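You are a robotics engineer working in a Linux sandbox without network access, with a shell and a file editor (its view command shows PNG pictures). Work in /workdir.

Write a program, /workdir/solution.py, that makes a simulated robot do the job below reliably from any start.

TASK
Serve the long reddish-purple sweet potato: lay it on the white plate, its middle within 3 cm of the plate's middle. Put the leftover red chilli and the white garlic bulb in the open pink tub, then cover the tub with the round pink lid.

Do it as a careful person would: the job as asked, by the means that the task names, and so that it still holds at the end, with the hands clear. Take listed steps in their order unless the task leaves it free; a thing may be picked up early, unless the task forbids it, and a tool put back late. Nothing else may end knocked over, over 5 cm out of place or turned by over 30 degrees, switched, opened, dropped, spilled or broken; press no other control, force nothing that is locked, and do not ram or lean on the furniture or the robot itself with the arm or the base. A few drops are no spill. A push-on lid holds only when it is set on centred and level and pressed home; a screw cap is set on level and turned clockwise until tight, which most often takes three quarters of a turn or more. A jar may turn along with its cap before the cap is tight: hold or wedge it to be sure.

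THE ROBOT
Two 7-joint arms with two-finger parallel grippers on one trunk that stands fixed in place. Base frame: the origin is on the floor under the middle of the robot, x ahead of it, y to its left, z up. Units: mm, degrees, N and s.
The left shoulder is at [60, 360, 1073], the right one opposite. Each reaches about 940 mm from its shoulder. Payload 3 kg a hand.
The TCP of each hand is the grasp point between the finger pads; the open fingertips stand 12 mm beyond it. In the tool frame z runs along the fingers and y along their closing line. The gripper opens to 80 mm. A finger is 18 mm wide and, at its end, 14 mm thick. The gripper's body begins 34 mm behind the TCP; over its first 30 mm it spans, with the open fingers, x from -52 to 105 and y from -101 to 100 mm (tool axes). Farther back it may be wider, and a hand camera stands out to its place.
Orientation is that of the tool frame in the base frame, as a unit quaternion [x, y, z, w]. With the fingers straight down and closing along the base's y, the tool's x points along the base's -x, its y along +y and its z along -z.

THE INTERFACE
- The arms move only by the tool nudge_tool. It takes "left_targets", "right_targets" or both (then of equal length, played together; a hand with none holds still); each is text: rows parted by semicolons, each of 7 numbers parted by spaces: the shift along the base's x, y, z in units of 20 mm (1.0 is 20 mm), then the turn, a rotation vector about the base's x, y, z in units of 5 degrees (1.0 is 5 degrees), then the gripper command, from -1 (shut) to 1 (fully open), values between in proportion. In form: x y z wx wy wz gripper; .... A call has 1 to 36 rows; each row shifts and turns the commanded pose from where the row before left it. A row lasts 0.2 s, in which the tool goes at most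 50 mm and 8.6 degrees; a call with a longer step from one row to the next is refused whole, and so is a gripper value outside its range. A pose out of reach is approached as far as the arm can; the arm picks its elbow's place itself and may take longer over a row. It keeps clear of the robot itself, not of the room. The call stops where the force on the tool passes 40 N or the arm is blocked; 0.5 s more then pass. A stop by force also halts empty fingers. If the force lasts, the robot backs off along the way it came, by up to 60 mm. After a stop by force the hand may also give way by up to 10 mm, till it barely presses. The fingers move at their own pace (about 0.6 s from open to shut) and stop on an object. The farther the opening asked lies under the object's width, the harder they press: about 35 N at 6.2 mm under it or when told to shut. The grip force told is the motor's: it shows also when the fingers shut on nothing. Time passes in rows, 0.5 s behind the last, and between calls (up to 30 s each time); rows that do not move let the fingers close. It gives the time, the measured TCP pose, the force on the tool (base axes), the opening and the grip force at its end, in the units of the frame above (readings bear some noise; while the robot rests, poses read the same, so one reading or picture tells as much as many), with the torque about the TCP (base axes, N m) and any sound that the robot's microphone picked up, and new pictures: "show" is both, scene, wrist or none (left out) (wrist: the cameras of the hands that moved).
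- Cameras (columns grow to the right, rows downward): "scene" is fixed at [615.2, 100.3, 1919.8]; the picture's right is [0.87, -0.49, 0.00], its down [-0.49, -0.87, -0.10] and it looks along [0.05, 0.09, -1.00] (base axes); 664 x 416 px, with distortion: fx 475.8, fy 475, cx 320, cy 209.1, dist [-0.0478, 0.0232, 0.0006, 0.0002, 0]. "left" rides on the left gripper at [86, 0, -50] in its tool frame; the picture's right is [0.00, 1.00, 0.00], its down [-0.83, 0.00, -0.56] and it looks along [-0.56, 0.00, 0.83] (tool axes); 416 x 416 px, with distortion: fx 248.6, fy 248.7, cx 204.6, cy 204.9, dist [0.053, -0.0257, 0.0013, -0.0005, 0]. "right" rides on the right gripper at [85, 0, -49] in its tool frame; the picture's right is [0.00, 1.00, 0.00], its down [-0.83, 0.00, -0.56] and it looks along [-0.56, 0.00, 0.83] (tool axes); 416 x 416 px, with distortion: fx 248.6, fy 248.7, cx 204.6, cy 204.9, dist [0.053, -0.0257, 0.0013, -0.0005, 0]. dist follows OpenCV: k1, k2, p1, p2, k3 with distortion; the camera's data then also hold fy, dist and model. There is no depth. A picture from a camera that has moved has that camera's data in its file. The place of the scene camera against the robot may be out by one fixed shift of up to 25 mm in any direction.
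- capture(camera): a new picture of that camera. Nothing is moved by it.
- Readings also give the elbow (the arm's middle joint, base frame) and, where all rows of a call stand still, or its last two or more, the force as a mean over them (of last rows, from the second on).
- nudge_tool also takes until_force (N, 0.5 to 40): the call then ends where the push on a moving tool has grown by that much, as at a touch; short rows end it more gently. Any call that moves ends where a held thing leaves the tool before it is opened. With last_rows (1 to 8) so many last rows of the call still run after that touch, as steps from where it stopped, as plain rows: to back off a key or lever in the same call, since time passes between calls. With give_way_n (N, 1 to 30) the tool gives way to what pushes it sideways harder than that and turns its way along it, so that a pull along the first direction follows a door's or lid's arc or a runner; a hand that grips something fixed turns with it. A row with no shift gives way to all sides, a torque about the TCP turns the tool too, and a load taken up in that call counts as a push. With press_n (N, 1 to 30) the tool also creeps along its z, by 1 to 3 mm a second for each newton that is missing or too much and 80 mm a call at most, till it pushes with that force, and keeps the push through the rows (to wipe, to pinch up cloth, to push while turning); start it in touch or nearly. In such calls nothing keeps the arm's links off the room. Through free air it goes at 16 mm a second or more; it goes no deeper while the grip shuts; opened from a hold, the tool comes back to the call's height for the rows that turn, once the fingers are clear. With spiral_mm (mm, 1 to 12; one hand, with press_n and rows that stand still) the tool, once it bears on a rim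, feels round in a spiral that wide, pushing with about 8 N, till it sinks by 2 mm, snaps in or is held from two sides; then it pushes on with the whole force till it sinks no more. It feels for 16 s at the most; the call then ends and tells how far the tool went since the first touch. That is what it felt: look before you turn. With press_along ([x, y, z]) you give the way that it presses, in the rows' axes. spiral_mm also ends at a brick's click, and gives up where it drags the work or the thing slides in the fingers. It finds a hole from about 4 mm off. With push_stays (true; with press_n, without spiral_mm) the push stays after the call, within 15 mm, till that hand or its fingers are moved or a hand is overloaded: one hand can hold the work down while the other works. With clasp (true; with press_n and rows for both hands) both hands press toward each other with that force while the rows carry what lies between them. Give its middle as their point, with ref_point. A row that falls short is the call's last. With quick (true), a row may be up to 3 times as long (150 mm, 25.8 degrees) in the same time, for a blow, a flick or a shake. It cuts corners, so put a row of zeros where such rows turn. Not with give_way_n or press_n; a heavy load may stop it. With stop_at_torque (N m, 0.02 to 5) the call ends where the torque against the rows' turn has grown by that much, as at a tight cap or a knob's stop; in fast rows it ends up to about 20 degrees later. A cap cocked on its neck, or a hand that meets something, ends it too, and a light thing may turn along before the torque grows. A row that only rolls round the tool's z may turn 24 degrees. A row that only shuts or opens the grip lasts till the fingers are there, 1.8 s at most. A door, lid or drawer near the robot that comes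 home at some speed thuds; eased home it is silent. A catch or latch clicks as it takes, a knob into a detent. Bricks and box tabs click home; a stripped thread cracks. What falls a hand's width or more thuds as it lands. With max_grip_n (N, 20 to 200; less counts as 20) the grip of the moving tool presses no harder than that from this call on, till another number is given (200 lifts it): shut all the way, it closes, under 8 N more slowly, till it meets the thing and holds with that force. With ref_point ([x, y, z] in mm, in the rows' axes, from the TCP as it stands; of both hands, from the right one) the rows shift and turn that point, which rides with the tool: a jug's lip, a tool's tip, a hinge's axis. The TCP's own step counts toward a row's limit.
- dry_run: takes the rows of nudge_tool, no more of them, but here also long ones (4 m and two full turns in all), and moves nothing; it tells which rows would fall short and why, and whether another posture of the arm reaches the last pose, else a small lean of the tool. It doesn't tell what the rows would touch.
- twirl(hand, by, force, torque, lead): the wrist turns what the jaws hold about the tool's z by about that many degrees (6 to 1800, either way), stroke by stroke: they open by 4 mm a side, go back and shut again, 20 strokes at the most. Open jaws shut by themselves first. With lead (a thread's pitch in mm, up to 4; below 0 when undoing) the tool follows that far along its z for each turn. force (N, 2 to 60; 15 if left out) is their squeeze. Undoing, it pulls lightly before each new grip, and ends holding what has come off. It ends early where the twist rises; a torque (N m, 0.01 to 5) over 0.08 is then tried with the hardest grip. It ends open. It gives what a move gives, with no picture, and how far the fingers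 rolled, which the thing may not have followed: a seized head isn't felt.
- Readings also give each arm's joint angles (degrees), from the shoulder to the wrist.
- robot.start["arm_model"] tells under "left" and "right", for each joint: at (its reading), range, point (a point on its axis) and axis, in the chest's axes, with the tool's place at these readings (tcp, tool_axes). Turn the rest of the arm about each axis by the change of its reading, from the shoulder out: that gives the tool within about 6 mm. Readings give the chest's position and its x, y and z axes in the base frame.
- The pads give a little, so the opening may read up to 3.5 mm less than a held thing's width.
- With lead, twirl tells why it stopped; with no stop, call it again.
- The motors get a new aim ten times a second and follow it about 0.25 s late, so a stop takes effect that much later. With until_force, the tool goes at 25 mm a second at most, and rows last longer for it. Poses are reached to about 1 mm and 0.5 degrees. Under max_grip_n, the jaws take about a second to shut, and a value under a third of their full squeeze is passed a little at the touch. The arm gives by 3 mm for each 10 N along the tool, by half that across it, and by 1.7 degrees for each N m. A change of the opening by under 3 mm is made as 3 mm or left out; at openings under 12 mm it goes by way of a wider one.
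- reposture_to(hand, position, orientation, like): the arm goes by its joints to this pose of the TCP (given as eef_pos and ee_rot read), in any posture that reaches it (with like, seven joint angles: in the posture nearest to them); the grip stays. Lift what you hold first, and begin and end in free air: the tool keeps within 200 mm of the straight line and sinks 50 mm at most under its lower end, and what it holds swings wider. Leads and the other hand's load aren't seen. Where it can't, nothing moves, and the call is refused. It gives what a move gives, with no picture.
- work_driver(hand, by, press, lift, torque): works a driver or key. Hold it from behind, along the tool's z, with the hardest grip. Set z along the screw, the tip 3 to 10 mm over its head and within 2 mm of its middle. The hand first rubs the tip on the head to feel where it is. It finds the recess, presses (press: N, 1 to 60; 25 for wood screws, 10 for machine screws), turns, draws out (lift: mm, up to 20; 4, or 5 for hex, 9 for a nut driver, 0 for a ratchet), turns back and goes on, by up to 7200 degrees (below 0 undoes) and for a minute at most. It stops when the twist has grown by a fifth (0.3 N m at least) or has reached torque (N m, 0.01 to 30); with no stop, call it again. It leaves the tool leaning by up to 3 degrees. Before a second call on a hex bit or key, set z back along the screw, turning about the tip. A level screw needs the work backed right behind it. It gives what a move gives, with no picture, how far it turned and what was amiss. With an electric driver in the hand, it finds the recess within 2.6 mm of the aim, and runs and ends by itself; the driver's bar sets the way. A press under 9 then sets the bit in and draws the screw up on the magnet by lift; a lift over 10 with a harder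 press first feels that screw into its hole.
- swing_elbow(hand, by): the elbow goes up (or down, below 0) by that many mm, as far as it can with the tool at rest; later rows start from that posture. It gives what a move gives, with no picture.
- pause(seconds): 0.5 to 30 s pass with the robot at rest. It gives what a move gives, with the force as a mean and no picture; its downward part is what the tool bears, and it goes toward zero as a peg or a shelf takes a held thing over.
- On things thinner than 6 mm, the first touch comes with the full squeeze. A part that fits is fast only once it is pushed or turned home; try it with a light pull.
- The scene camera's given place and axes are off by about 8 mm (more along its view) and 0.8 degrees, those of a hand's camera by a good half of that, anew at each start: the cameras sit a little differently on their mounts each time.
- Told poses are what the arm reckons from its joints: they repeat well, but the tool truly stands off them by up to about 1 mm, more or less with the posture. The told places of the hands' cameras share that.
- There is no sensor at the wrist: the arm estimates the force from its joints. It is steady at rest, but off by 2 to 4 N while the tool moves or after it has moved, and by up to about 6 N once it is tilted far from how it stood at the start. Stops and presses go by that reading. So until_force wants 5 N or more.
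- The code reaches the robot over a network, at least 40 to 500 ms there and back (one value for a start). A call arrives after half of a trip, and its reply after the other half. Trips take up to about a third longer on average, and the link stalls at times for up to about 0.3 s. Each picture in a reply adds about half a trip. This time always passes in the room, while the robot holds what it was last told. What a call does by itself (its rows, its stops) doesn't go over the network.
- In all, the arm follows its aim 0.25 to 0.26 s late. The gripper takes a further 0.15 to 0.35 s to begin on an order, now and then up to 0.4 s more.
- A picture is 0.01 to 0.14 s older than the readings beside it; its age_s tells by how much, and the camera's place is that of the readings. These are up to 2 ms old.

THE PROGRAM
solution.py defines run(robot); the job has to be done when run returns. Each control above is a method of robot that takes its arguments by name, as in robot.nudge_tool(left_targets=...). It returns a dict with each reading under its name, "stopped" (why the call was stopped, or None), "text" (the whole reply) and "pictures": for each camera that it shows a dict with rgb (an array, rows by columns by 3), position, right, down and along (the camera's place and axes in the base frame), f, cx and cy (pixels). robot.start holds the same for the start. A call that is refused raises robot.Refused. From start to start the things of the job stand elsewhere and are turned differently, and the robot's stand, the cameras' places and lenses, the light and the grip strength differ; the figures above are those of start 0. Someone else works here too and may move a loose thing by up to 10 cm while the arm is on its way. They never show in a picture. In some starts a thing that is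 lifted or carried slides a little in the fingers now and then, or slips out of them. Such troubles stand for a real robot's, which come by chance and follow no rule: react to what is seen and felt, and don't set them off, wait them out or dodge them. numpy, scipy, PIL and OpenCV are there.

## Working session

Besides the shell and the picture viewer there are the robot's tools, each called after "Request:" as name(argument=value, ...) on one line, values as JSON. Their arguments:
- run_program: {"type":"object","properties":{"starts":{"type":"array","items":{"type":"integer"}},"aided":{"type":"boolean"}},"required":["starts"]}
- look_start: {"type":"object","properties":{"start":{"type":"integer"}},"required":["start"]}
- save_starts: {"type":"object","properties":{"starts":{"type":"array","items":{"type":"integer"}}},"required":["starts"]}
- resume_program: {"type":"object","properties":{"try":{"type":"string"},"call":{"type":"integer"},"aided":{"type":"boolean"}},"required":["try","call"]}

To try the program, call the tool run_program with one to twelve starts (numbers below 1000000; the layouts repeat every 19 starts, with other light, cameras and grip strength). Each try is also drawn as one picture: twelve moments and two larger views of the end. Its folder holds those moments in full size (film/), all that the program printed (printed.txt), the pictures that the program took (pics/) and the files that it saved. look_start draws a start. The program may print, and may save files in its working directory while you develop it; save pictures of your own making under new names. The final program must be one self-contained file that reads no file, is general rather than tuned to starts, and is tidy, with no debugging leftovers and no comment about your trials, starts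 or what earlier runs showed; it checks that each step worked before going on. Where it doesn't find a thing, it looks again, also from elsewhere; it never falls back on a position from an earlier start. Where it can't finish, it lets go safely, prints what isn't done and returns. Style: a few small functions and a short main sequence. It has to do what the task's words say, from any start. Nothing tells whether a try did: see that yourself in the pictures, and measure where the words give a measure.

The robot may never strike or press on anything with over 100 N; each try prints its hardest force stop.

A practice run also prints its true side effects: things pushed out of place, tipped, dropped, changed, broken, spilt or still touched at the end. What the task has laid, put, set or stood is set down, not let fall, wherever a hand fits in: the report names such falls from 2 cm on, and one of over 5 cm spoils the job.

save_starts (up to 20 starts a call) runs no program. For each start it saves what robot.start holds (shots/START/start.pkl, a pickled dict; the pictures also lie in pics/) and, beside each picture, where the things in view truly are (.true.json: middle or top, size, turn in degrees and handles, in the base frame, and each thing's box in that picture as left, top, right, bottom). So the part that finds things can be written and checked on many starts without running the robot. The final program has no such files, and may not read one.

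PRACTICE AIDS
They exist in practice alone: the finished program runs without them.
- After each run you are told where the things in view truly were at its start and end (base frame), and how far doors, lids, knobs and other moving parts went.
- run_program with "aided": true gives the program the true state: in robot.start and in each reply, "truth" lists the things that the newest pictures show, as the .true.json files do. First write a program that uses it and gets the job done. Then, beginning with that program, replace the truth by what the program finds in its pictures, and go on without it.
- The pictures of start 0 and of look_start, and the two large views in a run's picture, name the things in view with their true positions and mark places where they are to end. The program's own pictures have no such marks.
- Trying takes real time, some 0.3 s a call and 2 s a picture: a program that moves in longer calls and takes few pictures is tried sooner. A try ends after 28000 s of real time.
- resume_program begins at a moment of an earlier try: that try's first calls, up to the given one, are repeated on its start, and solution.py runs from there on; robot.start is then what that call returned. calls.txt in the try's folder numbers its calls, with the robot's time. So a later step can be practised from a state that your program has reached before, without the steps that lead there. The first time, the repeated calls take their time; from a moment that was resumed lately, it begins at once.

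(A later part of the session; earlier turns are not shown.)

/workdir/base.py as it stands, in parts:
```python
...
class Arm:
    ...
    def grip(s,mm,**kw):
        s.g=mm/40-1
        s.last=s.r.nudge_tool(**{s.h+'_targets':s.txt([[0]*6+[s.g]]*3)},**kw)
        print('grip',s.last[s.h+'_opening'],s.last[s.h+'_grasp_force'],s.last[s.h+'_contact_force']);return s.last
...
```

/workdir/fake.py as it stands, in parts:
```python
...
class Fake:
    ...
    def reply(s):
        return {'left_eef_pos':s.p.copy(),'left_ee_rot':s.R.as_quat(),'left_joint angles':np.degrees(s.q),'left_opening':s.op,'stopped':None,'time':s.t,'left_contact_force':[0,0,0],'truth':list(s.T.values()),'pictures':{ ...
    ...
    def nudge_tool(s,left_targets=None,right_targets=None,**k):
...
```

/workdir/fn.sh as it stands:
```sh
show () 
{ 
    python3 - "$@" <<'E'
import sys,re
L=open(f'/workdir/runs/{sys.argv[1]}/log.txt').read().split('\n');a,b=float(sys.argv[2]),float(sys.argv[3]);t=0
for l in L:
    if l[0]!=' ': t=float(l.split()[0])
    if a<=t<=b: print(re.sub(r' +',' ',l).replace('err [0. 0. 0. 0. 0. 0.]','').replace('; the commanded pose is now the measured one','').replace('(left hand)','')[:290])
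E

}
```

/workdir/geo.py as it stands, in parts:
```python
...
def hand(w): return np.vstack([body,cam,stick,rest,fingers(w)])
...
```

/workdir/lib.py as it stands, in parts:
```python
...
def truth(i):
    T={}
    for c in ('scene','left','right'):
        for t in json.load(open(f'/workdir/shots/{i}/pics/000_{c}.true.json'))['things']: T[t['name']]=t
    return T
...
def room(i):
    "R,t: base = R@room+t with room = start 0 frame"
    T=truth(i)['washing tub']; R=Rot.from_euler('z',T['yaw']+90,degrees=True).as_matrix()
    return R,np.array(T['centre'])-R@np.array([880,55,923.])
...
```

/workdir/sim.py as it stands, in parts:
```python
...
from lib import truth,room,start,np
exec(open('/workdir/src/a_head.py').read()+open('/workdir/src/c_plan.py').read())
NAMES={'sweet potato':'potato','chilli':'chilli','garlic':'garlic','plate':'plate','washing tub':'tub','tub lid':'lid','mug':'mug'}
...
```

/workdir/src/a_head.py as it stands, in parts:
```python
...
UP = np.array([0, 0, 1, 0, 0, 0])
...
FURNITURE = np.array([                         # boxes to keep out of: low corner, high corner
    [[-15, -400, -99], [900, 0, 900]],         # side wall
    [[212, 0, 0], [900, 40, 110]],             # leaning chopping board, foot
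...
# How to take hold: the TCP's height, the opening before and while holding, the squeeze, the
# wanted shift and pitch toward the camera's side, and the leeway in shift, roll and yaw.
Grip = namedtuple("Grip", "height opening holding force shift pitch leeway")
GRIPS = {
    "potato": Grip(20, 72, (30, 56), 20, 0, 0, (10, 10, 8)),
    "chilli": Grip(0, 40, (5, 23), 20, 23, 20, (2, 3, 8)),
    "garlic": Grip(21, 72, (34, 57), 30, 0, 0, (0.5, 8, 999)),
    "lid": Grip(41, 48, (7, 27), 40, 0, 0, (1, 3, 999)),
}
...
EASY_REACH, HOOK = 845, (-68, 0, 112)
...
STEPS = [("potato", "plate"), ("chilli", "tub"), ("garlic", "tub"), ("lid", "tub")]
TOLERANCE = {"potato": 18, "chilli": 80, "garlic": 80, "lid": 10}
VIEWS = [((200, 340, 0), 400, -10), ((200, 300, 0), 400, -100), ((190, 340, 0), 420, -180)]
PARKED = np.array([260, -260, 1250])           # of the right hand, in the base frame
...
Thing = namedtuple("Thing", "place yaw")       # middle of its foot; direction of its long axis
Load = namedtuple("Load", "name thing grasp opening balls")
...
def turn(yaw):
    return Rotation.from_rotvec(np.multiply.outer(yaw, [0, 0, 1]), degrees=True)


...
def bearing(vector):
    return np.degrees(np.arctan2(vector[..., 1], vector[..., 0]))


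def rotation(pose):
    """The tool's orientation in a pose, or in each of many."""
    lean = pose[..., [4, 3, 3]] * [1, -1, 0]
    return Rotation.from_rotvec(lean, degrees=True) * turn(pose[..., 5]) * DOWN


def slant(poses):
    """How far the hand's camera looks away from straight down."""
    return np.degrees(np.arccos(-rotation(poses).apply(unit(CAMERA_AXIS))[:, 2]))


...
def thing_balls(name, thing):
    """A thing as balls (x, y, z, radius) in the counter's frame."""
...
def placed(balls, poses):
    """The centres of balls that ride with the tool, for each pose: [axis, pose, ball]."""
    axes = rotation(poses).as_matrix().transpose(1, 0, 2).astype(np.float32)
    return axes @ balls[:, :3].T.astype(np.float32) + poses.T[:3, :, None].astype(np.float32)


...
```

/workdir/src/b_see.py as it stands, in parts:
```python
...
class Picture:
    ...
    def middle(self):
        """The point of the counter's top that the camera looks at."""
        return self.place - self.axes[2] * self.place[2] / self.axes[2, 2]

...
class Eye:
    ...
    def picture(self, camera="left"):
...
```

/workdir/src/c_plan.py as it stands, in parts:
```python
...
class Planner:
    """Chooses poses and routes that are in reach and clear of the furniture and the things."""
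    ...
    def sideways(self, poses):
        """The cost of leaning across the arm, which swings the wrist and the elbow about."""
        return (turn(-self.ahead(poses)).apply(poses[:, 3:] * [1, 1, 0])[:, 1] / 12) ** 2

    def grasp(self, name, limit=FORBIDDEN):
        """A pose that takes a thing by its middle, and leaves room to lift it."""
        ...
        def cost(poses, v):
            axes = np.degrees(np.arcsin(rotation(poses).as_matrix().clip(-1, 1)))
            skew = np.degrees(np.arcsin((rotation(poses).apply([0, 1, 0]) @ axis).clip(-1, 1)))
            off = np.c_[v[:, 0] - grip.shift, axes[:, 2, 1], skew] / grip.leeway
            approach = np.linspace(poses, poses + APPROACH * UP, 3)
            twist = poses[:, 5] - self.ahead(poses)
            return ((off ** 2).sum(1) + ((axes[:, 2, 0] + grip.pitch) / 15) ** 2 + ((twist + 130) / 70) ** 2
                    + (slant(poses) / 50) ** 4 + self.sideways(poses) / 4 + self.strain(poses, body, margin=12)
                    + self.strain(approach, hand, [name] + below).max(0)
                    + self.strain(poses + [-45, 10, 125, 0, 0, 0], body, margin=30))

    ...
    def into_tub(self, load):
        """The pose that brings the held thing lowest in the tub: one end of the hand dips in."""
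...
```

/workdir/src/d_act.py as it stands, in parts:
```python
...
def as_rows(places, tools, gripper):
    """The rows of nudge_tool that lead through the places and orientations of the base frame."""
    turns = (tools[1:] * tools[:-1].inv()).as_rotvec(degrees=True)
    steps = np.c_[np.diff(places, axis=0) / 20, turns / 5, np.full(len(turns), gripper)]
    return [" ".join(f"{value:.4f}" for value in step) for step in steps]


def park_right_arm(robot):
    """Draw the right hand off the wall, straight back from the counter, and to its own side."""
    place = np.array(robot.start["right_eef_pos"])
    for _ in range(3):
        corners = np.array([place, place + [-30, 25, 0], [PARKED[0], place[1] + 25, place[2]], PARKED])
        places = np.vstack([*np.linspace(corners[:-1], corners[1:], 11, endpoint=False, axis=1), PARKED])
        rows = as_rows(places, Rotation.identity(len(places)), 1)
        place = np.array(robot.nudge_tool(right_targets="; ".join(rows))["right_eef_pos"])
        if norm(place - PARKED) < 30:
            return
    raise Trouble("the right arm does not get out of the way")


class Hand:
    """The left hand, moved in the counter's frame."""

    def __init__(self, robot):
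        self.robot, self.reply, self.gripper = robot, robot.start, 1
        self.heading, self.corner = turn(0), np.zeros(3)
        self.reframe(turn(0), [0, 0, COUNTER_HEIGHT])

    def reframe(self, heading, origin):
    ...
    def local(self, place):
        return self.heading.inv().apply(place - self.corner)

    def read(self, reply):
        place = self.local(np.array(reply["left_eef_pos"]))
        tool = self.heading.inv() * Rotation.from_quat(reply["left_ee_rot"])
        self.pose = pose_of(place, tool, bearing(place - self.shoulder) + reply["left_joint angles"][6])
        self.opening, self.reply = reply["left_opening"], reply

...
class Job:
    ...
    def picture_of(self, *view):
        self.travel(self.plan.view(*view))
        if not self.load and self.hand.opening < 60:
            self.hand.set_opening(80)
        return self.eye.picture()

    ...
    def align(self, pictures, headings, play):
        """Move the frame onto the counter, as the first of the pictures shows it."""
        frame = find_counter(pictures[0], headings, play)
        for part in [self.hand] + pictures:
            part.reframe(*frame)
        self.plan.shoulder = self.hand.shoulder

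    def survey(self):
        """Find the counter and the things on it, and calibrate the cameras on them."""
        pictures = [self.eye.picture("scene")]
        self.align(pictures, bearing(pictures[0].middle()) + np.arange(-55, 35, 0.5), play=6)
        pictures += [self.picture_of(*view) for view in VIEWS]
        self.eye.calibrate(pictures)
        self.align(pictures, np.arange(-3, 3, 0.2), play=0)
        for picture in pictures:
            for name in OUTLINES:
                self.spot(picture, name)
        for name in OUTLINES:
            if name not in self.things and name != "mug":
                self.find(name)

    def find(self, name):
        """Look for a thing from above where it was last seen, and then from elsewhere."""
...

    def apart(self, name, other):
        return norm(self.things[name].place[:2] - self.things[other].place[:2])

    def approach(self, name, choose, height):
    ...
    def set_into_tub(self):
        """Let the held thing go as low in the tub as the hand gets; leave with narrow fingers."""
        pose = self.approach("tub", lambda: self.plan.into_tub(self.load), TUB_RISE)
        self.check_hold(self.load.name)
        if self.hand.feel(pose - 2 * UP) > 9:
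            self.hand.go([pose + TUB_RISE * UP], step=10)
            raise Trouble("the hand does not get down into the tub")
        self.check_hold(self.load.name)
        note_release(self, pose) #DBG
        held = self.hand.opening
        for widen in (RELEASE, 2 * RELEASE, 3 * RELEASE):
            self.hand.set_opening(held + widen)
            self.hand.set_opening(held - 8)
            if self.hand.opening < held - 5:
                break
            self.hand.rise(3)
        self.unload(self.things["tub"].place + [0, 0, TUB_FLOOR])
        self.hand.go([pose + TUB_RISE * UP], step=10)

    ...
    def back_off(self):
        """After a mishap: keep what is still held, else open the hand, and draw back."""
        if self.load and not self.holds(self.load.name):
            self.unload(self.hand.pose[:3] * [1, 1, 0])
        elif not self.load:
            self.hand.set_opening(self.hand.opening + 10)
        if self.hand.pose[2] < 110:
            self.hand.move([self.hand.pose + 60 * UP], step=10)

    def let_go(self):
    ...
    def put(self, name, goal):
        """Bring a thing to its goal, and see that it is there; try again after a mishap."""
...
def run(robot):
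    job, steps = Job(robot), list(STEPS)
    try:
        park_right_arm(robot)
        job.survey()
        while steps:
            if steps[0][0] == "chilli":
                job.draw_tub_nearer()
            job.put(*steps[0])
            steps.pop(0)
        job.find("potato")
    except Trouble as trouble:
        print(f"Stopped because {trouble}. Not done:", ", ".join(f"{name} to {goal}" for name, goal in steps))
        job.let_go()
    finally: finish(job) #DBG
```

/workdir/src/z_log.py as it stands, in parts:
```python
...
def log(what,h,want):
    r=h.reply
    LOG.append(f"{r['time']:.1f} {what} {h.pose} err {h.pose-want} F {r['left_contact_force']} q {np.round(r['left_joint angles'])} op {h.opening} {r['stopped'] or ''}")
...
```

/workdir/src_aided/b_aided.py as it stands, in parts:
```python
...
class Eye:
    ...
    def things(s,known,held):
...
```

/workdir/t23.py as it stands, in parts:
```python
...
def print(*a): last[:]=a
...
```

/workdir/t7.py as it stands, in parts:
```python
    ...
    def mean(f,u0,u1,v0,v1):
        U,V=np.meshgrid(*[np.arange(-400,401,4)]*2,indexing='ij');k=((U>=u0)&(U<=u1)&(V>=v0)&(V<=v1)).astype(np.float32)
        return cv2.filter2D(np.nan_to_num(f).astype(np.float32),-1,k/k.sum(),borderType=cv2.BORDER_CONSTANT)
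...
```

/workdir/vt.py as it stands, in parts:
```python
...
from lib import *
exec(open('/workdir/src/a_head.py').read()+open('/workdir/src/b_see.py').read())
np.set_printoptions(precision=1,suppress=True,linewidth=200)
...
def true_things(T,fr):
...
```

```bash
cd /workdir; cp -r src src_v021; python3 - <<'E'
import re
def sub(f,a,b):
    s=open(f).read(); assert s.count(a)==1,(f,a,s.count(a)); open(f,'w').write(s.replace(a,b))
A,C,D='src/a_head.py','src/c_plan.py','src/d_act.py'
sub(A,'[[-15, -400, -99], [900, 0, 900]],         # side wall','[[-45, -400, -99], [900, 0, 900]],         # side wall (a fridge, with its handles)')
sub(A,'and the leeway in shift, roll and yaw.','and the leeway in shift, pitch, roll, yaw.')
sub(A,'(10, 10, 8))','(10, 15, 10, 8))');sub(A,'23, 20, (2, 3, 8))','23, 17, (2, 7, 3, 8))');sub(A,'(0.5, 8, 999)','(0.5, 15, 8, 999)');sub(A,'(1, 3, 999)','(1, 15, 3, 999)')
sub(C,'np.c_[v[:, 0] - grip.shift, axes[:, 2, 1], skew]','np.c_[v[:, 0] - grip.shift, axes[:, 2, 0] + grip.pitch, axes[:, 2, 1], skew]')
sub(C,"""            return ((off ** 2).sum(1) + ((axes[:, 2, 0] + grip.pitch) / 15) ** 2 + ((twist + 130) / 70) ** 2
                    + (slant(poses) / 50) ** 4 + self.sideways(poses) / 4""","""            return ((off ** 2).sum(1) + ((twist + 130) / 70) ** 2 + (slant(poses) / 50) ** 4
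                    + self.sideways(poses) / 4""")
s=open(D).read();i=s.index('def park_right_arm');j=s.index('class Hand')
s=s[:i]+'''def park_right_arm(hand):
    """Draw the right hand gently off the side wall, out from the counter, and to its own side."""
    start = np.array(hand.reply["right_eef_pos"])
    x, y, z = hand.local(start)
    y += 20 if y > 0 else 0
    out = hand.corner + hand.heading.apply([[x - 30, y, z], [min(x - 30, -170), y, z]])
    corners = np.vstack([start, out, PARKED])
    places = np.vstack([*np.linspace(corners[:-1], corners[1:], 12, endpoint=False, axis=1), PARKED])
    rows = as_rows(places, Rotation.identity(len(places)), 1)
    if hand.robot.nudge_tool(right_targets="; ".join(rows), until_force=15)["stopped"]:
        print("The right hand touched something; it stays where it is.")


'''+s[j:];open(D,'w').write(s)
sub(D,'''        pictures = [self.eye.picture("scene")]
        self.align(pictures, bearing(pictures[0].middle()) + np.arange(-55, 35, 0.5), play=6)
        pictures += [self.picture_of(*view) for view in VIEWS]
''','''        first = self.eye.picture("scene")
        self.align([first], bearing(first.middle()) + np.arange(-55, 35, 0.5), play=6)
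        park_right_arm(self.hand)
        pictures = [self.eye.picture("scene")] + [self.picture_of(*view) for view in VIEWS]
''')
sub(D,'''        park_right_arm(robot)
        job.survey()''','''        job.survey()''')
sub(D,'''            if not self.load:
                self.find(name)
                if self.apart(name, goal) < TOLERANCE[name]:
                    return
''','''            if not self.load and self.is_at(name, goal):
                return
''')
sub(D,'''    def apart(self, name, other):
        return norm(self.things[name].place[:2] - self.things[other].place[:2])
''','''    def is_at(self, name, goal):
        """Look whether a thing lies at its goal."""
        self.find(name)
        return norm((self.things[name].place - self.things[goal].place)[:2]) < TOLERANCE[name]
''')
sub(D,'''            steps.pop(0)
        job.find("potato")
''','''            steps.pop(0)
        steps.append(STEPS[0])
        if not job.is_at(*steps[0]):
            job.put(*steps[0])
''')
sub(D,'pose - 2 * UP) > 9','pose - 2 * UP) > 8')
E
./mk.sh dev
cat > t46.py <<'E'
from vt import *
import multiprocessing as mp
SRC=sys.argv[1]
exec(open(SRC+'/a_head.py').read()+open(SRC+'/c_plan.py').read());np.set_printoptions(precision=0)
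def one(i):
    s=start(i);R,t=room(i%19);fr=(Rot.from_matrix(R),t+R@[543,-104,860])
    T=true_things(truth(i).values(),fr);sh=fr[0].inv().apply(np.add(s["chest position"], s["arm_model"]["left"]["point"][0])-fr[1])
    P=Planner(sh);P.things.update(T);P.things['potato']=Thing(T['plate'].place+[0,0,4],0)
    ex=norm((T['tub'].place-sh)[:2])-EASY_REACH
    if ex>10: P.things['tub']=Thing(T['tub'].place-[min(ex,28)-4,0,0],0)
    g=P.grasp('chilli');th=P.things.pop('chilli');b=thing_balls('chilli',th);b[:,:3]=rotation(g).inv().apply(b[:,:3]-g[:3])
    L=Load('chilli',th,g,12,b);p=P.into_tub(L);z=placed(b,p[None])[2,0]-b[:,3]-4
    return f"{i} ex {ex:.0f} grasp {g} pitch {np.degrees(np.arcsin(-rotation(g).as_matrix()[2,0])):.0f} rel {p} low {z.min():.0f} mean {z.mean():.0f}"
with mp.Pool(2) as pool:
    for r in pool.imap(one,range(19)): print(r)
E
export OMP_NUM_THREADS=1 OPENBLAS_NUM_THREADS=1; python3 t46.py src_v021; echo; python3 t46.py src
```

```text
962 solution.py
0 ex 30 grasp [ 30. 378.  14.   2. -10. -77.] pitch 10 rel [ 361.  171.   63.   37.    3. -229.] low 13 mean 35
1 ex 30 grasp [  56.  381.   14.   -5.   -9. -117.] pitch 10 rel [ 360.  172.   63.   37.    3. -229.] low 13 mean 35
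2 ex 30 grasp [  73.  350.   14.  -12.   -1. -175.] pitch 12 rel [ 358.  166.   63.   36.    1. -228.] low 10 mean 34
3 ex 30 grasp [ 61. 406.  14.   2. -10. -77.] pitch 10 rel [ 360.  172.   63.   37.    3. -229.] low 13 mean 35
4 ex -63 grasp [ 59. 415.  14.  -0. -10. -91.] pitch 10 rel [374. 134.  60.  26. -22.  85.] low 13 mean 33
5 ex -17 grasp [ 63. 439.  14.   8.  -8. -45.] pitch 11 rel [374. 134.  60.  26. -22.  85.] low 11 mean 32
6 ex -96 grasp [  62.  443.   14.  -13.   -1. -176.] pitch 13 rel [375. 129.  62.  26. -24.  81.] low 13 mean 34
7 ex 30 grasp [ 82. 378.  16.   7. -26. -77.] pitch 27 rel [ 337.  117.   65.   27.  -21. -149.] low -0 mean 31
8 ex -289 grasp [ 77. 434.  16.   3. -24. -78.] pitch 25 rel [ 369.  188.   60.   28.   17. -210.] low 0 mean 28
9 ex 30 grasp [ 26. 436.  14.   7.  -9. -54.] pitch 11 rel [ 357.  174.   63.   36.    4. -228.] low 13 mean 35
10 ex -63 grasp [ 59. 415.  14.  -0. -10. -91.] pitch 10 rel [ 365.  194.   60.   24.   24. -190.] low 13 mean 33
11 ex -96 grasp [  96.  368.   14.   -9.   -7. -141.] pitch 11 rel [381. 137.  61.  31. -19.  92.] low 13 mean 34
12 ex -242 grasp [  92.  430.   13.   -4.   -4. -142.] pitch 6 rel [ 380.  170.   60.   34.    5. -227.] low 18 mean 35
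13 ex -17 grasp [ 82. 386.  14.   3. -10. -72.] pitch 10 rel [374. 135.  60.  26. -21.  85.] low 12 mean 33
14 ex -96 grasp [ 80. 436.  14.  -1. -10. -93.] pitch 10 rel [378. 128.  62.  27. -25.  83.] low 13 mean 34
15 ex -241 grasp [  78.  440.   14.  -12.   -2. -173.] pitch 12 rel [375. 136.  60.  27. -20.  87.] low 11 mean 32
16 ex -63 grasp [ 87. 392.  14.   5. -10. -65.] pitch 11 rel [ 367.  198.   61.   25.   26. -190.] low 13 mean 34
17 ex -17 grasp [ 34. 321.  14.  11.   4.  21.] pitch 11 rel [382. 137.  61.  30. -19.  90.] low 12 mean 33
18 ex 30 grasp [ 72. 421.  15.  -2. -15. -97.] pitch 15 rel [ 354.  127.   62.   33.  -19. -157.] low 6 mean 32

0 ex 30 grasp [ 30. 378.  14.   3. -14. -77.] pitch 14 rel [ 356.  173.   63.   35.    4. -228.] low 11 mean 34
1 ex 30 grasp [  56.  381.   14.   -7.  -13. -117.] pitch 14 rel [ 356.  173.   63.   35.    4. -228.] low 11 mean 35
2 ex 30 grasp [  73.  350.   14.  -15.   -1. -175.] pitch 15 rel [ 355.  173.   63.   35.    4. -228.] low 11 mean 35
3 ex 30 grasp [ 61. 406.  14.   3. -14. -77.] pitch 14 rel [ 354.  174.   63.   35.    4. -228.] low 11 mean 34
4 ex -63 grasp [ 59. 415.  14.  -0. -14. -91.] pitch 14 rel [ 380.  169.   60.   34.    4. -229.] low 9 mean 32
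5 ex -17 grasp [ 63. 439.  14.  10. -10. -45.] pitch 15 rel [376. 137.  60.  28. -20.  89.] low 8 mean 31
6 ex -96 grasp [  62.  443.   14.  -15.   -1. -176.] pitch 15 rel [378. 142.  60.  30. -16.  96.] low 9 mean 32
7 ex 30 grasp [ 82. 379.  15.   6. -20. -75.] pitch 21 rel [ 338.  116.   61.   27.  -21. -149.] low -0 mean 29
8 ex -289 grasp [ 77. 434.  17.   1. -23. -80.] pitch 22 rel [ 375.  182.   59.   31.   11. -224.] low 1 mean 28
9 ex 30 grasp [ 26. 436.  14.   9. -12. -54.] pitch 14 rel [ 358.  166.   63.   36.    1. -228.] low 8 mean 34
10 ex -63 grasp [ 59. 415.  14.  -0. -14. -91.] pitch 14 rel [ 371.  188.   60.   28.   19. -202.] low 9 mean 32
11 ex -96 grasp [  96.  368.   14.  -11.   -9. -141.] pitch 15 rel [379. 143.  60.  30. -16.  97.] low 9 mean 32
12 ex -242 grasp [  92.  430.   14.   -7.   -7. -137.] pitch 10 rel [ 375.  184.   61.   29.   17. -205.] low 17 mean 35
13 ex -17 grasp [ 82. 386.  14.   5. -13. -72.] pitch 14 rel [375. 131.  61.  26. -23.  82.] low 11 mean 33
14 ex -96 grasp [ 80. 436.  14.  -1. -14. -93.] pitch 14 rel [375. 136.  60.  27. -20.  87.] low 9 mean 32
15 ex -241 grasp [  78.  440.   14.  -15.   -2. -173.] pitch 15 rel [374. 135.  60.  26. -21.  85.] low 9 mean 32
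16 ex -63 grasp [ 87. 392.  14.   6. -13. -65.] pitch 14 rel [ 370.  189.   60.   28.   20. -200.] low 9 mean 31
17 ex -17 grasp [ 34. 321.  14.  14.   5.  21.] pitch 15 rel [376. 138.  60.  28. -19.  90.] low 8 mean 31
18 ex 30 grasp [ 72. 421.  15.  -2. -15. -98.] pitch 16 rel [ 358.  166.   63.   36.    1. -228.] low 10 mean 34
```

```bash
cd /workdir; cat > t47.py <<'E'
from vt import *
import multiprocessing as mp,re
SRC=sys.argv[1]
exec(open(SRC+'/a_head.py').read()+open(SRC+'/c_plan.py').read());np.set_printoptions(precision=0)
def one(r):
    i=int(r.split('start')[1]);s=start(i%19);R2=pickle.load(open(r+'/record2.pkl','rb'))
    sh=turn(R2['heading']).inv().apply(np.add(s["chest position"], s["arm_model"]["left"]["point"][0])-R2['corner'])
    P=Planner(sh)
    for l in open(r+'/log.txt'):
        m=re.match(r'   (\w+) \[([^\]]*)\] (\S+)',l)
        if m: P.things[m[1]]=Thing(np.array(m[2].split(),float),float(m[3]))
        m=re.match(r'[\d.]+ grip .* op ([\d.]+)',l)
        if m and 38<float(m[1])<42: break
    else: return r
    g=P.grasp('chilli');th=P.things.pop('chilli');b=thing_balls('chilli',th);b[:,:3]=rotation(g).inv().apply(b[:,:3]-g[:3])
    L=Load('chilli',th,g,12,b);p=P.into_tub(L);z=placed(b,p[None])[2,0]-b[:,3]-4
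    return f"{i} {th.place} {th.yaw} grasp {g} pitch {np.degrees(np.arcsin(-rotation(g).as_matrix()[2,0])):.0f} rel {p} low {z.min():.0f} mean {z.mean():.0f}"
with mp.Pool(2) as pool:
    for r in pool.imap(one,sorted(glob.glob('runs/02[01]_*'))): print(r)
E
export OMP_NUM_THREADS=1 OPENBLAS_NUM_THREADS=1; python3 t47.py src_v021; echo; python3 t47.py src
```

```text
19 [ 38. 345.   0.] 105.0 grasp [ 32. 367.  14.   3. -10. -76.] pitch 10 rel [ 360.  126.   65.   34.  -17. -156.] low 13 mean 36
30 [ 76. 350.   0.] 38.0 grasp [  94.  365.   14.    4.    1. -139.] pitch -4 rel [391. 176.  59.  35.  16. -96.] low 22 mean 35
20 [ 45. 354.   0.] 62.0 grasp [  56.  374.   14.    3.    3. -126.] pitch -5 rel [ 365.  179.   63.   38.    6. -230.] low 24 mean 39
21 [ 53. 345.   0.] -6.0 grasp [ 30. 347.  14.  13.  -2.  -8.] pitch 13 rel [ 335.  110.   67.   23.  -31. -187.] low 13 mean 38
23 [ 57. 388.   0.] 83.0 grasp [ 60. 411.  14.  -1. -13. -94.] pitch 13 rel [374. 133.  60.  27. -21.  86.] low 12 mean 32
25 [ 45. 443.   0.] 3.0 grasp [  68.  444.   14.  -13.   -1. -176.] pitch 13 rel [376. 138.  60.  28. -20.  88.] low 11 mean 32
runs/021_start27
29 [ 60. 390.   0.] 83.0 grasp [ 63. 412.  14.  -0. -14. -93.] pitch 14 rel [ 390.  176.   62.   34.   14. -103.] low 8 mean 32
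31 [ 70. 413.   0.] 35.0 grasp [  89.  426.   13.    2.    0. -159.] pitch -2 rel [ 363.  197.   56.   25.   21. -211.] low 22 mean 34
36 [ 60. 329.   0.] 20.0 grasp [ 39. 321.  14.  11.   3.  18.] pitch 12 rel [ 392.  182.   61.   34.   12. -218.] low 11 mean 33

19 [ 38. 345.   0.] 105.0 grasp [ 32. 367.  14.   4. -14. -76.] pitch 14 rel [ 334.  110.   67.   22.  -31. -187.] low 11 mean 37
30 [ 76. 350.   0.] 38.0 grasp [ 58. 336.  14.  12.   9.  36.] pitch 15 rel [378. 139.  60.  28. -20.  88.] low 8 mean 31
20 [ 45. 354.   0.] 62.0 grasp [  56.  374.   14.   -3.   -4. -133.] pitch 5 rel [ 365.  181.   62.   38.    6. -230.] low 11 mean 34
21 [ 53. 345.   0.] -6.0 grasp [ 30. 347.  14.  15.  -2.  -8.] pitch 15 rel [ 335.  111.   68.   23.  -30. -187.] low 11 mean 38
23 [ 57. 388.   0.] 83.0 grasp [ 60. 411.  15.  -1. -15. -95.] pitch 15 rel [374. 133.  60.  27. -21.  86.] low 10 mean 32
25 [ 45. 443.   0.] 3.0 grasp [  68.  444.   14.  -15.   -1. -176.] pitch 15 rel [378. 141.  60.  29. -18.  93.] low 9 mean 32
runs/021_start27
29 [ 60. 390.   0.] 83.0 grasp [ 63. 412.  15.  -1. -15. -93.] pitch 15 rel [ 372.  120.   62.   25.  -26. -171.] low 7 mean 32
31 [ 70. 413.   0.] 35.0 grasp [  88.  425.   13.   -4.   -1. -164.] pitch 4 rel [ 367.  193.   56.   27.   17. -221.] low 16 mean 31
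36 [ 60. 329.   0.] 20.0 grasp [ 39. 321.  14.  14.   4.  18.] pitch 15 rel [ 382.  188.   60.   29.   18. -204.] low 8 mean 31
```

Request:
run_program(starts=[46,48,50,53,39,40], aided=false)

```text
start 46: the program ran to its end; ended at 243 s after 126 calls; force stops 0; side effects: garlic was let fall 3 cm into its place; picture: runs/022_start46/film.png
truly, at the start (base frame, mm): sweet potato middle [178.0, 743.0, 880.0], turned 46.0 degrees; plate middle [375.0, 488.0, 871.0], turned -45.0 degrees; chilli middle [190.0, 626.0, 867.0], turned -27.0 degrees; washing tub middle [548.0, 626.0, 923.0], turned -45.0 degrees; garlic middle [262.0, 833.0, 882.0], turned 46.0 degrees; tub lid middle [456.0, 831.0, 882.0], turned -45.0 degrees; fridge freezer door middle [796.0, -7.0, 1265.0], turned to 0.0 degrees (shut 0.0, open 112.0); chopping board middle [683.0, 555.0, 1090.0], turned -135.0 degrees; mug middle [309.0, 682.0, 910.0], turned 105.0 degrees; sieve middle [354.0, 885.0, 1182.0], turned -45.0 degrees
truly, at the end (base frame, mm): sweet potato middle [376.0, 490.0, 884.0], turned -6.0 degrees; plate middle [375.0, 488.0, 871.0], turned -45.0 degrees; washing tub middle [536.0, 623.0, 923.0], turned -43.0 degrees; tub lid middle [540.0, 617.0, 1008.0], turned -69.0 degrees; mug middle [309.0, 682.0, 910.0], turned 105.0 degrees; chopping board middle [683.0, 555.0, 1090.0], turned -135.0 degrees; sieve middle [354.0, 885.0, 1182.0], turned -45.0 degrees
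truly, parts that move: fridge freezer door turns from 0 (shut) to 112 (open) degrees: 0 at the start, 0 to 0 on the way, 0 at the end; corner cupboard door turns from 0 (shut) to 95 (open) degrees: 0 at the start, 0 to 0 on the way, 0 at the end
REL chilli z 62 short 3.0 low 3 mean 30
REL garlic z 59 short 4.1 low 34 mean 34

start 48: the program ran to its end; ended at 280 s after 131 calls; force stops 0; side effects: none; picture: runs/022_start48/film.png
truly, at the start (base frame, mm): sweet potato middle [589.0, 394.0, 880.0], turned 1.0 degrees; plate middle [560.0, 80.0, 871.0], turned -90.0 degrees; chilli middle [502.0, 287.0, 867.0], turned -90.0 degrees; washing tub middle [780.0, 55.0, 923.0], turned -90.0 degrees; garlic middle [725.0, 403.0, 882.0], turned 1.0 degrees; tub lid middle [860.0, 265.0, 882.0], turned -90.0 degrees; sieve middle [827.0, 375.0, 1182.0], turned -90.0 degrees
truly, at the end (base frame, mm): sweet potato middle [559.0, 80.0, 884.0], turned 12.0 degrees; plate middle [560.0, 80.0, 871.0], turned -90.0 degrees; washing tub middle [784.0, 59.0, 923.0], turned -90.0 degrees; tub lid middle [785.0, 58.0, 1008.0], turned -138.0 degrees; mug middle [650.0, 263.0, 910.0], turned 60.0 degrees; fridge freezer door middle [508.0, -568.0, 1265.0], turned to 0.0 degrees (shut 0.0, open 112.0); chopping board middle [825.0, -91.0, 1090.0], turned 180.0 degrees; sieve middle [827.0, 375.0, 1182.0], turned -90.0 degrees
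truly, parts that move: fridge freezer door turns from 0 (shut) to 112 (open) degrees: 0 at the start, 0 to 0 on the way, 0 at the end; right sink door turns from 0 (shut) to 95 (open) degrees: 0 at the start, 0 to 0 on the way, 0 at the end; corner cupboard door turns from 0 (shut) to 95 (open) degrees: 0 at the start, 0 to 0 on the way, 0 at the end
REL chilli z 60 short 0.5 low 8 mean 33
unconfirmed tub
REL garlic z 56 short 1.0 low 31 mean 31

start 50: the program ran to its end; ended at 269 s after 137 calls; force stops 0; side effects: chilli was let fall 3 cm into its place; picture: runs/022_start50/film.png
truly, at the start (base frame, mm): sweet potato middle [138.0, 693.0, 880.0], turned 46.0 degrees; plate middle [410.0, 523.0, 871.0], turned -45.0 degrees; chilli middle [216.0, 657.0, 867.0], turned 81.0 degrees; washing tub middle [583.0, 661.0, 923.0], turned -45.0 degrees; garlic middle [266.0, 823.0, 882.0], turned 134.0 degrees; tub lid middle [491.0, 866.0, 882.0], turned -45.0 degrees; fridge freezer door middle [832.0, 28.0, 1265.0], turned to 0.0 degrees (shut 0.0, open 112.0); sieve middle [390.0, 920.0, 1182.0], turned -45.0 degrees
truly, at the end (base frame, mm): sweet potato middle [412.0, 524.0, 884.0], turned 46.0 degrees; plate middle [410.0, 523.0, 871.0], turned -45.0 degrees; washing tub middle [582.0, 665.0, 923.0], turned -46.0 degrees; tub lid middle [582.0, 664.0, 1008.0], turned -81.0 degrees; mug middle [344.0, 717.0, 910.0], turned 105.0 degrees; chopping board middle [718.0, 590.0, 1090.0], turned -135.0 degrees; sieve middle [390.0, 920.0, 1182.0], turned -45.0 degrees
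truly, parts that move: fridge freezer door turns from 0 (shut) to 112 (open) degrees: 0 at the start, 0 to 0 on the way, 0 at the end; right sink door turns from 0 (shut) to 95 (open) degrees: 0 at the start, 0 to 0 on the way, 0 at the end; corner cupboard door turns from 0 (shut) to 95 (open) degrees: 0 at the start, 0 to 0 on the way, 0 at the end
REL chilli z 61 short 2.0 low 13 mean 34
REL garlic z 53 short -1.5 low 28 mean 28

start 53: the program ran to its end; ended at 66 s after 30 calls; force stops 0; side effects: none; picture: runs/022_start53/film.png
truly, at the start (base frame, mm): sweet potato middle [187.0, 756.0, 880.0], turned 46.0 degrees; plate middle [410.0, 523.0, 871.0], turned -45.0 degrees; chilli middle [186.0, 659.0, 867.0], turned 51.0 degrees; washing tub middle [583.0, 661.0, 923.0], turned -45.0 degrees; garlic middle [298.0, 868.0, 882.0], turned 46.0 degrees; tub lid middle [491.0, 866.0, 882.0], turned -45.0 degrees; fridge freezer door middle [832.0, 29.0, 1265.0], turned to 0.0 degrees (shut 0.0, open 112.0)
truly, at the end (base frame, mm): sweet potato middle [187.0, 756.0, 880.0], turned 46.0 degrees; plate middle [410.0, 523.0, 871.0], turned -45.0 degrees; chilli middle [186.0, 659.0, 867.0], turned 51.0 degrees; washing tub middle [583.0, 661.0, 923.0], turned -45.0 degrees; garlic middle [298.0, 868.0, 882.0], turned 46.0 degrees; tub lid middle [491.0, 866.0, 882.0], turned -45.0 degrees; sieve middle [390.0, 920.0, 1182.0], turned -45.0 degrees; mug middle [344.0, 717.0, 910.0], turned 105.0 degrees; chopping board middle [718.0, 590.0, 1090.0], turned -135.0 degrees
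truly, parts that move: fridge freezer door turns from 0 (shut) to 112 (open) degrees: 0 at the start, 0 to 0 on the way, 0 at the end
Stopped because the tub is not to be seen. Not done: potato to plate, chilli to tub, garlic to tub, lid to tub

start 39: the program ran to its end; ended at 236 s after 121 calls; force stops 0; side effects: garlic was let fall 2 cm into its place; picture: runs/022_start39/film.png
truly, at the start (base frame, mm): sweet potato middle [636.0, 386.0, 880.0], turned 1.0 degrees; plate middle [660.0, 80.0, 871.0], turned -90.0 degrees; chilli middle [589.0, 257.0, 867.0], turned 62.0 degrees; washing tub middle [880.0, 55.0, 923.0], turned -90.0 degrees; garlic middle [783.0, 396.0, 882.0], turned -133.0 degrees; tub lid middle [960.0, 265.0, 882.0], turned -90.0 degrees; sieve middle [927.0, 375.0, 1182.0], turned -90.0 degrees; mug middle [750.0, 263.0, 910.0], turned 60.0 degrees
truly, at the end (base frame, mm): sweet potato middle [659.0, 82.0, 884.0], turned 15.0 degrees; plate middle [660.0, 80.0, 871.0], turned -90.0 degrees; washing tub middle [856.0, 53.0, 923.0], turned -91.0 degrees; tub lid middle [857.0, 52.0, 1008.0], turned -114.0 degrees; mug middle [750.0, 263.0, 910.0], turned 60.0 degrees; chopping board middle [925.0, -91.0, 1090.0], turned 180.0 degrees; sieve middle [927.0, 375.0, 1182.0], turned -90.0 degrees
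truly, parts that move: right sink door turns from 0 (shut) to 95 (open) degrees: 0 at the start, 0 to 0 on the way, 0 at the end; corner cupboard door turns from 0 (shut) to 95 (open) degrees: 0 at the start, 0 to 0 on the way, 0 at the end
REL chilli z 60 short -1.3 low 10 mean 33
REL garlic z 60 short -0.7 low 35 mean 35

start 40: the program ran to its end; ended at 250 s after 124 calls; force stops 0; side effects: chilli was let fall 3 cm into its place; picture: runs/022_start40/film.png
truly, at the start (base frame, mm): sweet potato middle [685.0, 402.0, 880.0], turned 1.0 degrees; plate middle [660.0, 80.0, 871.0], turned -90.0 degrees; chilli middle [593.0, 244.0, 867.0], turned 5.0 degrees; washing tub middle [880.0, 55.0, 923.0], turned -90.0 degrees; garlic middle [824.0, 403.0, 882.0], turned 1.0 degrees; tub lid middle [960.0, 265.0, 882.0], turned -90.0 degrees; mug middle [750.0, 263.0, 910.0], turned 60.0 degrees
truly, at the end (base frame, mm): sweet potato middle [660.0, 82.0, 884.0], turned 17.0 degrees; plate middle [660.0, 80.0, 871.0], turned -90.0 degrees; washing tub middle [856.0, 53.0, 923.0], turned -91.0 degrees; tub lid middle [856.0, 53.0, 1008.0], turned -102.0 degrees; mug middle [750.0, 263.0, 910.0], turned 60.0 degrees; chopping board middle [925.0, -91.0, 1090.0], turned -180.0 degrees; sieve middle [926.0, 375.0, 1182.0], turned -90.0 degrees
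truly, parts that move: right sink door turns from 0 (shut) to 95 (open) degrees: 0 at the start, 0 to 0 on the way, 0 at the end; corner cupboard door turns from 0 (shut) to 95 (open) degrees: 0 at the start, 0 to 0 on the way, 0 at the end
REL chilli z 68 short 0.4 low 13 mean 38
REL garlic z 61 short -0.8 low 36 mean 36
```

```bash
cd /workdir; . fn.sh; show 022_start53 0 100 | cut -c1-200; ls runs/022_start53/pics; cat mont.py; python3 -c "
import pickle;R=pickle.load(open('runs/022_start53/record2.pkl','rb'));print(R['heading'],R['corner'],R['errors'])"
```

```text
 PIC 0 scene
 PIC 1 scene
24.7 move [178.9 334.5 329.8 -14.1 2.6 -6. ] err [-1. -1. 1. -0.1 -0.1 0. ] F [-0.2, 0.8, -0.3] q [-12. -19. -29. 117. -10. 95. 0.] op 80.1 
25.7 swing [178.8 334.5 329.8 -14.1 2.6 -6.1] err [-1.1 -1. 1. -0.1 -0.1 -0.1] F [-0.4, 0.7, -0.2] q [-12. -19. -29. 117. -10. 95. 0.] op 80.1 
 PIC 2 left
28.9 move [181.5 301.3 325.3 -2.8 13.1 -57.9] err [ 0.5 1.1 -1.1 0.1 0. 0.1] F [1.5, -1.9, 1.4] q [ -2. -27. -28. 124. -24. 86. -38.] op 80.1 
30.1 swing [181.5 300.9 325.4 -2.8 13.1 -57.9] err [ 0.4 0.7 -1. 0.1 0. 0.1] F [1.4, -1.0, 1.1] q [-15. -24. -18. 125. -20. 84. -42.] op 80.1 
32.4 move [ 183.2 270.5 323.6 7. 22.3 -103.7] err [ 0.2 0.3 0.1 -0.1 -0. -0.3] F [1.6, -0.4, 2.1] q [-10. -27. -16. 130. -31. 80. -76.] op 80.1 
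33.3 swing [ 183.2 270.6 323.5 6.9 22.3 -103.6] err [ 0.1 0.4 -0. -0.2 -0. -0.2] F [1.6, -0.3, 2.1] q [-10. -27. -16. 130. -31. 80. -76.] op 80.1 
 PIC 3 left
36.1 move [ 140.5 300.4 329.8 20.1 12.3 -139.4] err [-0. -1.7 1.2 -0.1 -0.2 0. ] F [2.5, -0.5, 2.3] q [ -6. -49. -22. 145. -38. 70. -108.] op 80.1 
37.5 swing [ 140.5 300. 329.8 20.1 12.3 -139.4] err [-0.1 -2. 1.2 -0.1 -0.2 0. ] F [2.2, -0.5, 1.8] q [ -24. -45. -9. 146. -26. 63. -118.] op 80.1 
39.3 move [ 98.6 333.7 334. 33.7 2.5 -175.5] err [ 0.6 0.2 0.2 0.2 -0.1 -0.2] F [2.5, 1.0, 2.0] q [ -19. -67. -22. 159. -34. 56. -153.] op 80.1 
40.8 swing [ 98.8 333.7 333.6 33.6 2.5 -175.2] err [ 0.8 0.2 -0.2 0.1 -0.1 -0. ] F [1.6, -0.8, 2.7] q [ -48. -63. -0. 161. -1. 48. -178.] op 80.1 
 PIC 4 left
 plate [117.6 185.7 0. ] -0 moved 0.0
 lid [417.2 372.6 0. ] 0 moved 0.0
 mug [197. 353. 0.] 60 moved 0.0
 potato [123.1 507.7 0. ] 3 moved 0.0
 chilli [ 49.6 439.3 0. ] 5 moved 0.0
 garlic [281. 507.9 0. ] 0 moved 0.0
 plate [117.3 185.1 0. ] 0 moved 0.7
 lid [417.6 372.8 0. ] 0 moved 0.4
 mug [197.5 353.5 0. ] 63 moved 0.7
 potato [123.1 507.7 0. ] 5 moved 0.1
 chilli [ 48.1 439. 0. ] 5 moved 1.5
 garlic [280.3 507.9 0. ] 0 moved 0.7
 plate [117.8 185.5 0. ] 0 moved 0.7
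 lid [417.1 372.2 0. ] 0 moved 0.8
 mug [196.8 353.2 0. ] 63 moved 0.7
 potato [123.5 507.7 0. ] 5 moved 0.5
 chilli [ 47.6 438.7 0. ] 7 moved 0.6
 plate [117.7 185.5 0. ] 0 moved 0.0
 lid [416.7 372.3 0. ] 0 moved 0.4
 mug [196.7 353.6 0. ] 60 moved 0.4
 potato [123.6 507.3 0. ] 6 moved 0.5
 chilli [ 48.8 438.6 0. ] 6 moved 1.2
 garlic [280.9 508.3 0. ] 0 moved 0.7
50.2 move [ 96.3 333.7 332.1 34. 2.3 -176.2] err [ 0.1 -0.2 -0. 0.2 0.1 0. ] F [0.3, -0.6, 1.2] q [ -48. -62. 0. 161. -0. 46. -179.] op 80.1 
51.1 swing [ 96.2 334.2 332.1 34. 2.3 -176.2] err [-0. 0.3 -0. 0.2 0.1 0. ] F [1.3, -0.3, 1.0] q [ -48. -62. 0. 161. -0. 46. -179.] op 80.1 
 PIC 5 left
 plate [117.8 185.6 0. ] 0 moved 0.1
 lid [416.8 372.2 0. ] 0 moved 0.2
 mug [196.7 353.8 0. ] 60 moved 0.2
 potato [123.7 507.4 0. ] 6 moved 0.1
 chilli [ 48.7 438.8 0. ] 5 moved 0.2
 garlic [280.9 508.7 0. ] 0 moved 0.4
53.9 move [ 138.8 303.4 327. 20.5 12.1 -140.1] err [-0.6 -0.3 -0.4 -0.2 0. 0.1] F [1.9, -0.8, 1.7] q [ -61. -47. 19. 147. 2. 57. -142.] op 80.1 
54.9 swing [ 139.1 303.5 327.4 20.7 12. -140.1] err [-0.3 -0.1 -0. 0. -0.1 0.1] F [1.3, -0.8, 1.1] q [ -56. -46. 15. 148. -2. 56. -138.] op 80.1 
56.8 move [ 181.8 273.2 322.6 7.1 22. -104. ] err [-0.7 0.1 -0.2 -0.2 0.2 0.1] F [1.4, -1.0, 1.4] q [-70. -31. 33. 131. -6. 70. -98.] op 80.1 
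58.4 swing [ 182.8 273.2 322.6 7.3 21.9 -104.2] err [ 0.3 0.1 -0.2 -0. 0.1 -0.2] F [2.1, 0.0, 1.7] q [-40. -26. 8. 130. -20. 74. -86.] op 80.1 
 PIC 6 left
 plate [117.7 185.8 0. ] 0 moved 0.2
 lid [418. 373.4 0. ] 0 moved 1.7
 mug [196.7 353.5 0. ] 63 moved 0.3
 potato [123.6 508. 0. ] 5 moved 0.6
 chilli [ 46.4 438.9 0. ] 6 moved 2.3
61.4 move [181.5 309.1 325. -3.8 11.2 -52. ] err [ 0.1 -0.5 -0.3 0.3 -0. 0.3] F [0.2, -0.8, 0.6] q [-47. -21. 7. 124. -8. 82. -47.] op 80.1 
62.3 swing [181. 309.1 324.8 -3.8 11.2 -52.2] err [-0.3 -0.5 -0.5 0.3 -0. 0.1] F [1.4, 0.1, 0.8] q [-47. -21. 7. 124. -8. 82. -47.] op 80.1 
64.3 move [180.6 341.8 327.4 -14.2 1.5 -6.6] err [ 0.5 0.3 -0.2 -0.2 -0.4 0.2] F [-0.9, -0.6, -0.1] q [-54. -15. 5. 115. -1. 93. -10.] op 80.1 
65.3 swing [180.3 341.9 327.4 -14.1 1.4 -6.8] err [ 0.3 0.4 -0.2 -0.1 -0.4 0.1] F [-0.9, -0.7, 0.1] q [-54. -15. 5. 115. -1. 93. -10.] op 80.1 
 PIC 7 left
 plate [117.4 184.7 0. ] 0 moved 1.2
 lid [417.7 372.2 0. ] 0 moved 1.2
 mug [197.5 353.2 0. ] 63 moved 0.9
 potato [123.2 507.4 0. ] 6 moved 0.7
 chilli [ 48.1 438.7 0. ] 5 moved 1.7
 garlic [280.2 508.2 0. ] -0 moved 0.9
 PIC 8 scene
 potato [122.9 507.8 0. ] 2 moved 0.5
 chilli [ 49.7 439.3 0. ] 4 moved 1.7
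 garlic [280.8 507.9 0. ] 0 moved 0.6
000_left.json
000_left.png
000_right.json
000_right.png
000_scene.json
000_scene.png
001_scene.json
001_scene.png
004_scene.json
004_scene.png
007_left.json
007_left.png
013_left.json
013_left.png
019_left.json
019_left.png
023_left.json
023_left.png
029_left.json
029_left.png
035_left.json
035_left.png
036_scene.json
036_scene.png
import sys,glob,os
from PIL import Image, ImageDraw
def mont(files,out,cols=3,scale=1.0):
    ims=[Image.open(f).convert('RGB') for f in files]
    ims=[im.resize((int(im.width*scale),int(im.height*scale)),Image.LANCZOS) for im in ims]
    w=max(i.width for i in ims);h=max(i.height for i in ims)
    W=Image.new('RGB',(w*cols,h*((len(ims)+cols-1)//cols)))
    for k,(f,im) in enumerate(zip(files,ims)):
        ImageDraw.Draw(im).text((4,4),os.path.basename(f),fill=(255,255,0));W.paste(im,(w*(k%cols),h*(k//cols)))
    W.save(out)
if __name__=='__main__': mont(sys.argv[4:],sys.argv[1],int(sys.argv[2]),float(sys.argv[3]))
44.75946111849249 [456.46786339 309.56057375 860.        ] {'scene': array([-5.77762402e+00, -2.73834432e-01, -5.21465315e+00,  2.78698844e-01,
       -6.49022054e-04, -2.67635773e-01]), 'left': array([ 0.12223111, -0.80860181,  2.37195123,  0.01657617,  0.02686502,
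        0.07956898])}
```

```bash
cd /workdir; P=runs/022_start53/pics; python3 mont.py v/m.png 2 1.2 $P/004_scene.png $P/007_left.png $P/013_left.png $P/019_left.png; cat t42.py; cat t41.py
```

```text
exec(open('vt.py').read())
es=[]
for r in RUNS:
    for P in true_pictures(r):
        th=P.truth.get('chilli')
        if th is None or P.held or th.place[2]>0:continue
        t=P.search('chilli',th)
        if t: e=turn(-th.yaw).apply(t.place-th.place);es.append([*e[:2],(t.yaw-th.yaw+90)%180-90,P.place[2]<260])
es=np.array(es)
for l in (0,1): print(np.percentile(es[es[:,3]==l,:3],[0,5,25,50,75,95,100],axis=0).T)
exec(open('vt.py').read())
from multiprocessing import Pool
def one(r):
    fr=frame(r);R=records(r);shot=loadpic(R[0][0]);S=Picture(shot,steel_tone(shot));S.reframe(*fr);Ps=pictures(r);E=mount_errors([S]+Ps[:3]);out=[];rng=np.random.default_rng(0)
    for k,P in enumerate(Ps):
        P.correct(E[1]);low=P.place[2]<260 or bool(P.held)
        for n in OUTLINES:
            th=P.truth.get(n)
            if th is None or n==P.held or P.held=='lid' or (low and norm(th.place[:2]-P.pose[:2])>70):continue
            if n in('chilli','mug','lid') and (th.place[2]==0 or n=='lid'):
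                t=P.search(n,th)
                if t: e=t.place-th.place;out.append((n,low,*(turn(-th.yaw).apply(e) if n=='chilli' else e)[:2],(t.yaw-th.yaw+180)%360-180))
                elif low: print('miss',n,P.file)
            if low and th.place[2]==0:
                a=[P.agrees(n,Thing(th.place+turn(rng.uniform(0,360)).apply([d,0,0]),th.yaw)) for d in (1,2,3,12,20,30,50,70,90)];out.append(('ag'+n,low,*a))
    return out
if __name__=='__main__':
    A=sum(Pool(2).map(one,[r for r in RUNS if r!='018_start10']),[]);np.set_printoptions(precision=2)
    for key in sorted({a[:2] for a in A}):
        v=np.array([a[2:] for a in A if a[:2]==key],float);print(key,len(v),v.mean(0) if key[0][:2]=='ag' else np.percentile(v,[0,50,100],axis=0).T.round(1).tolist())
```

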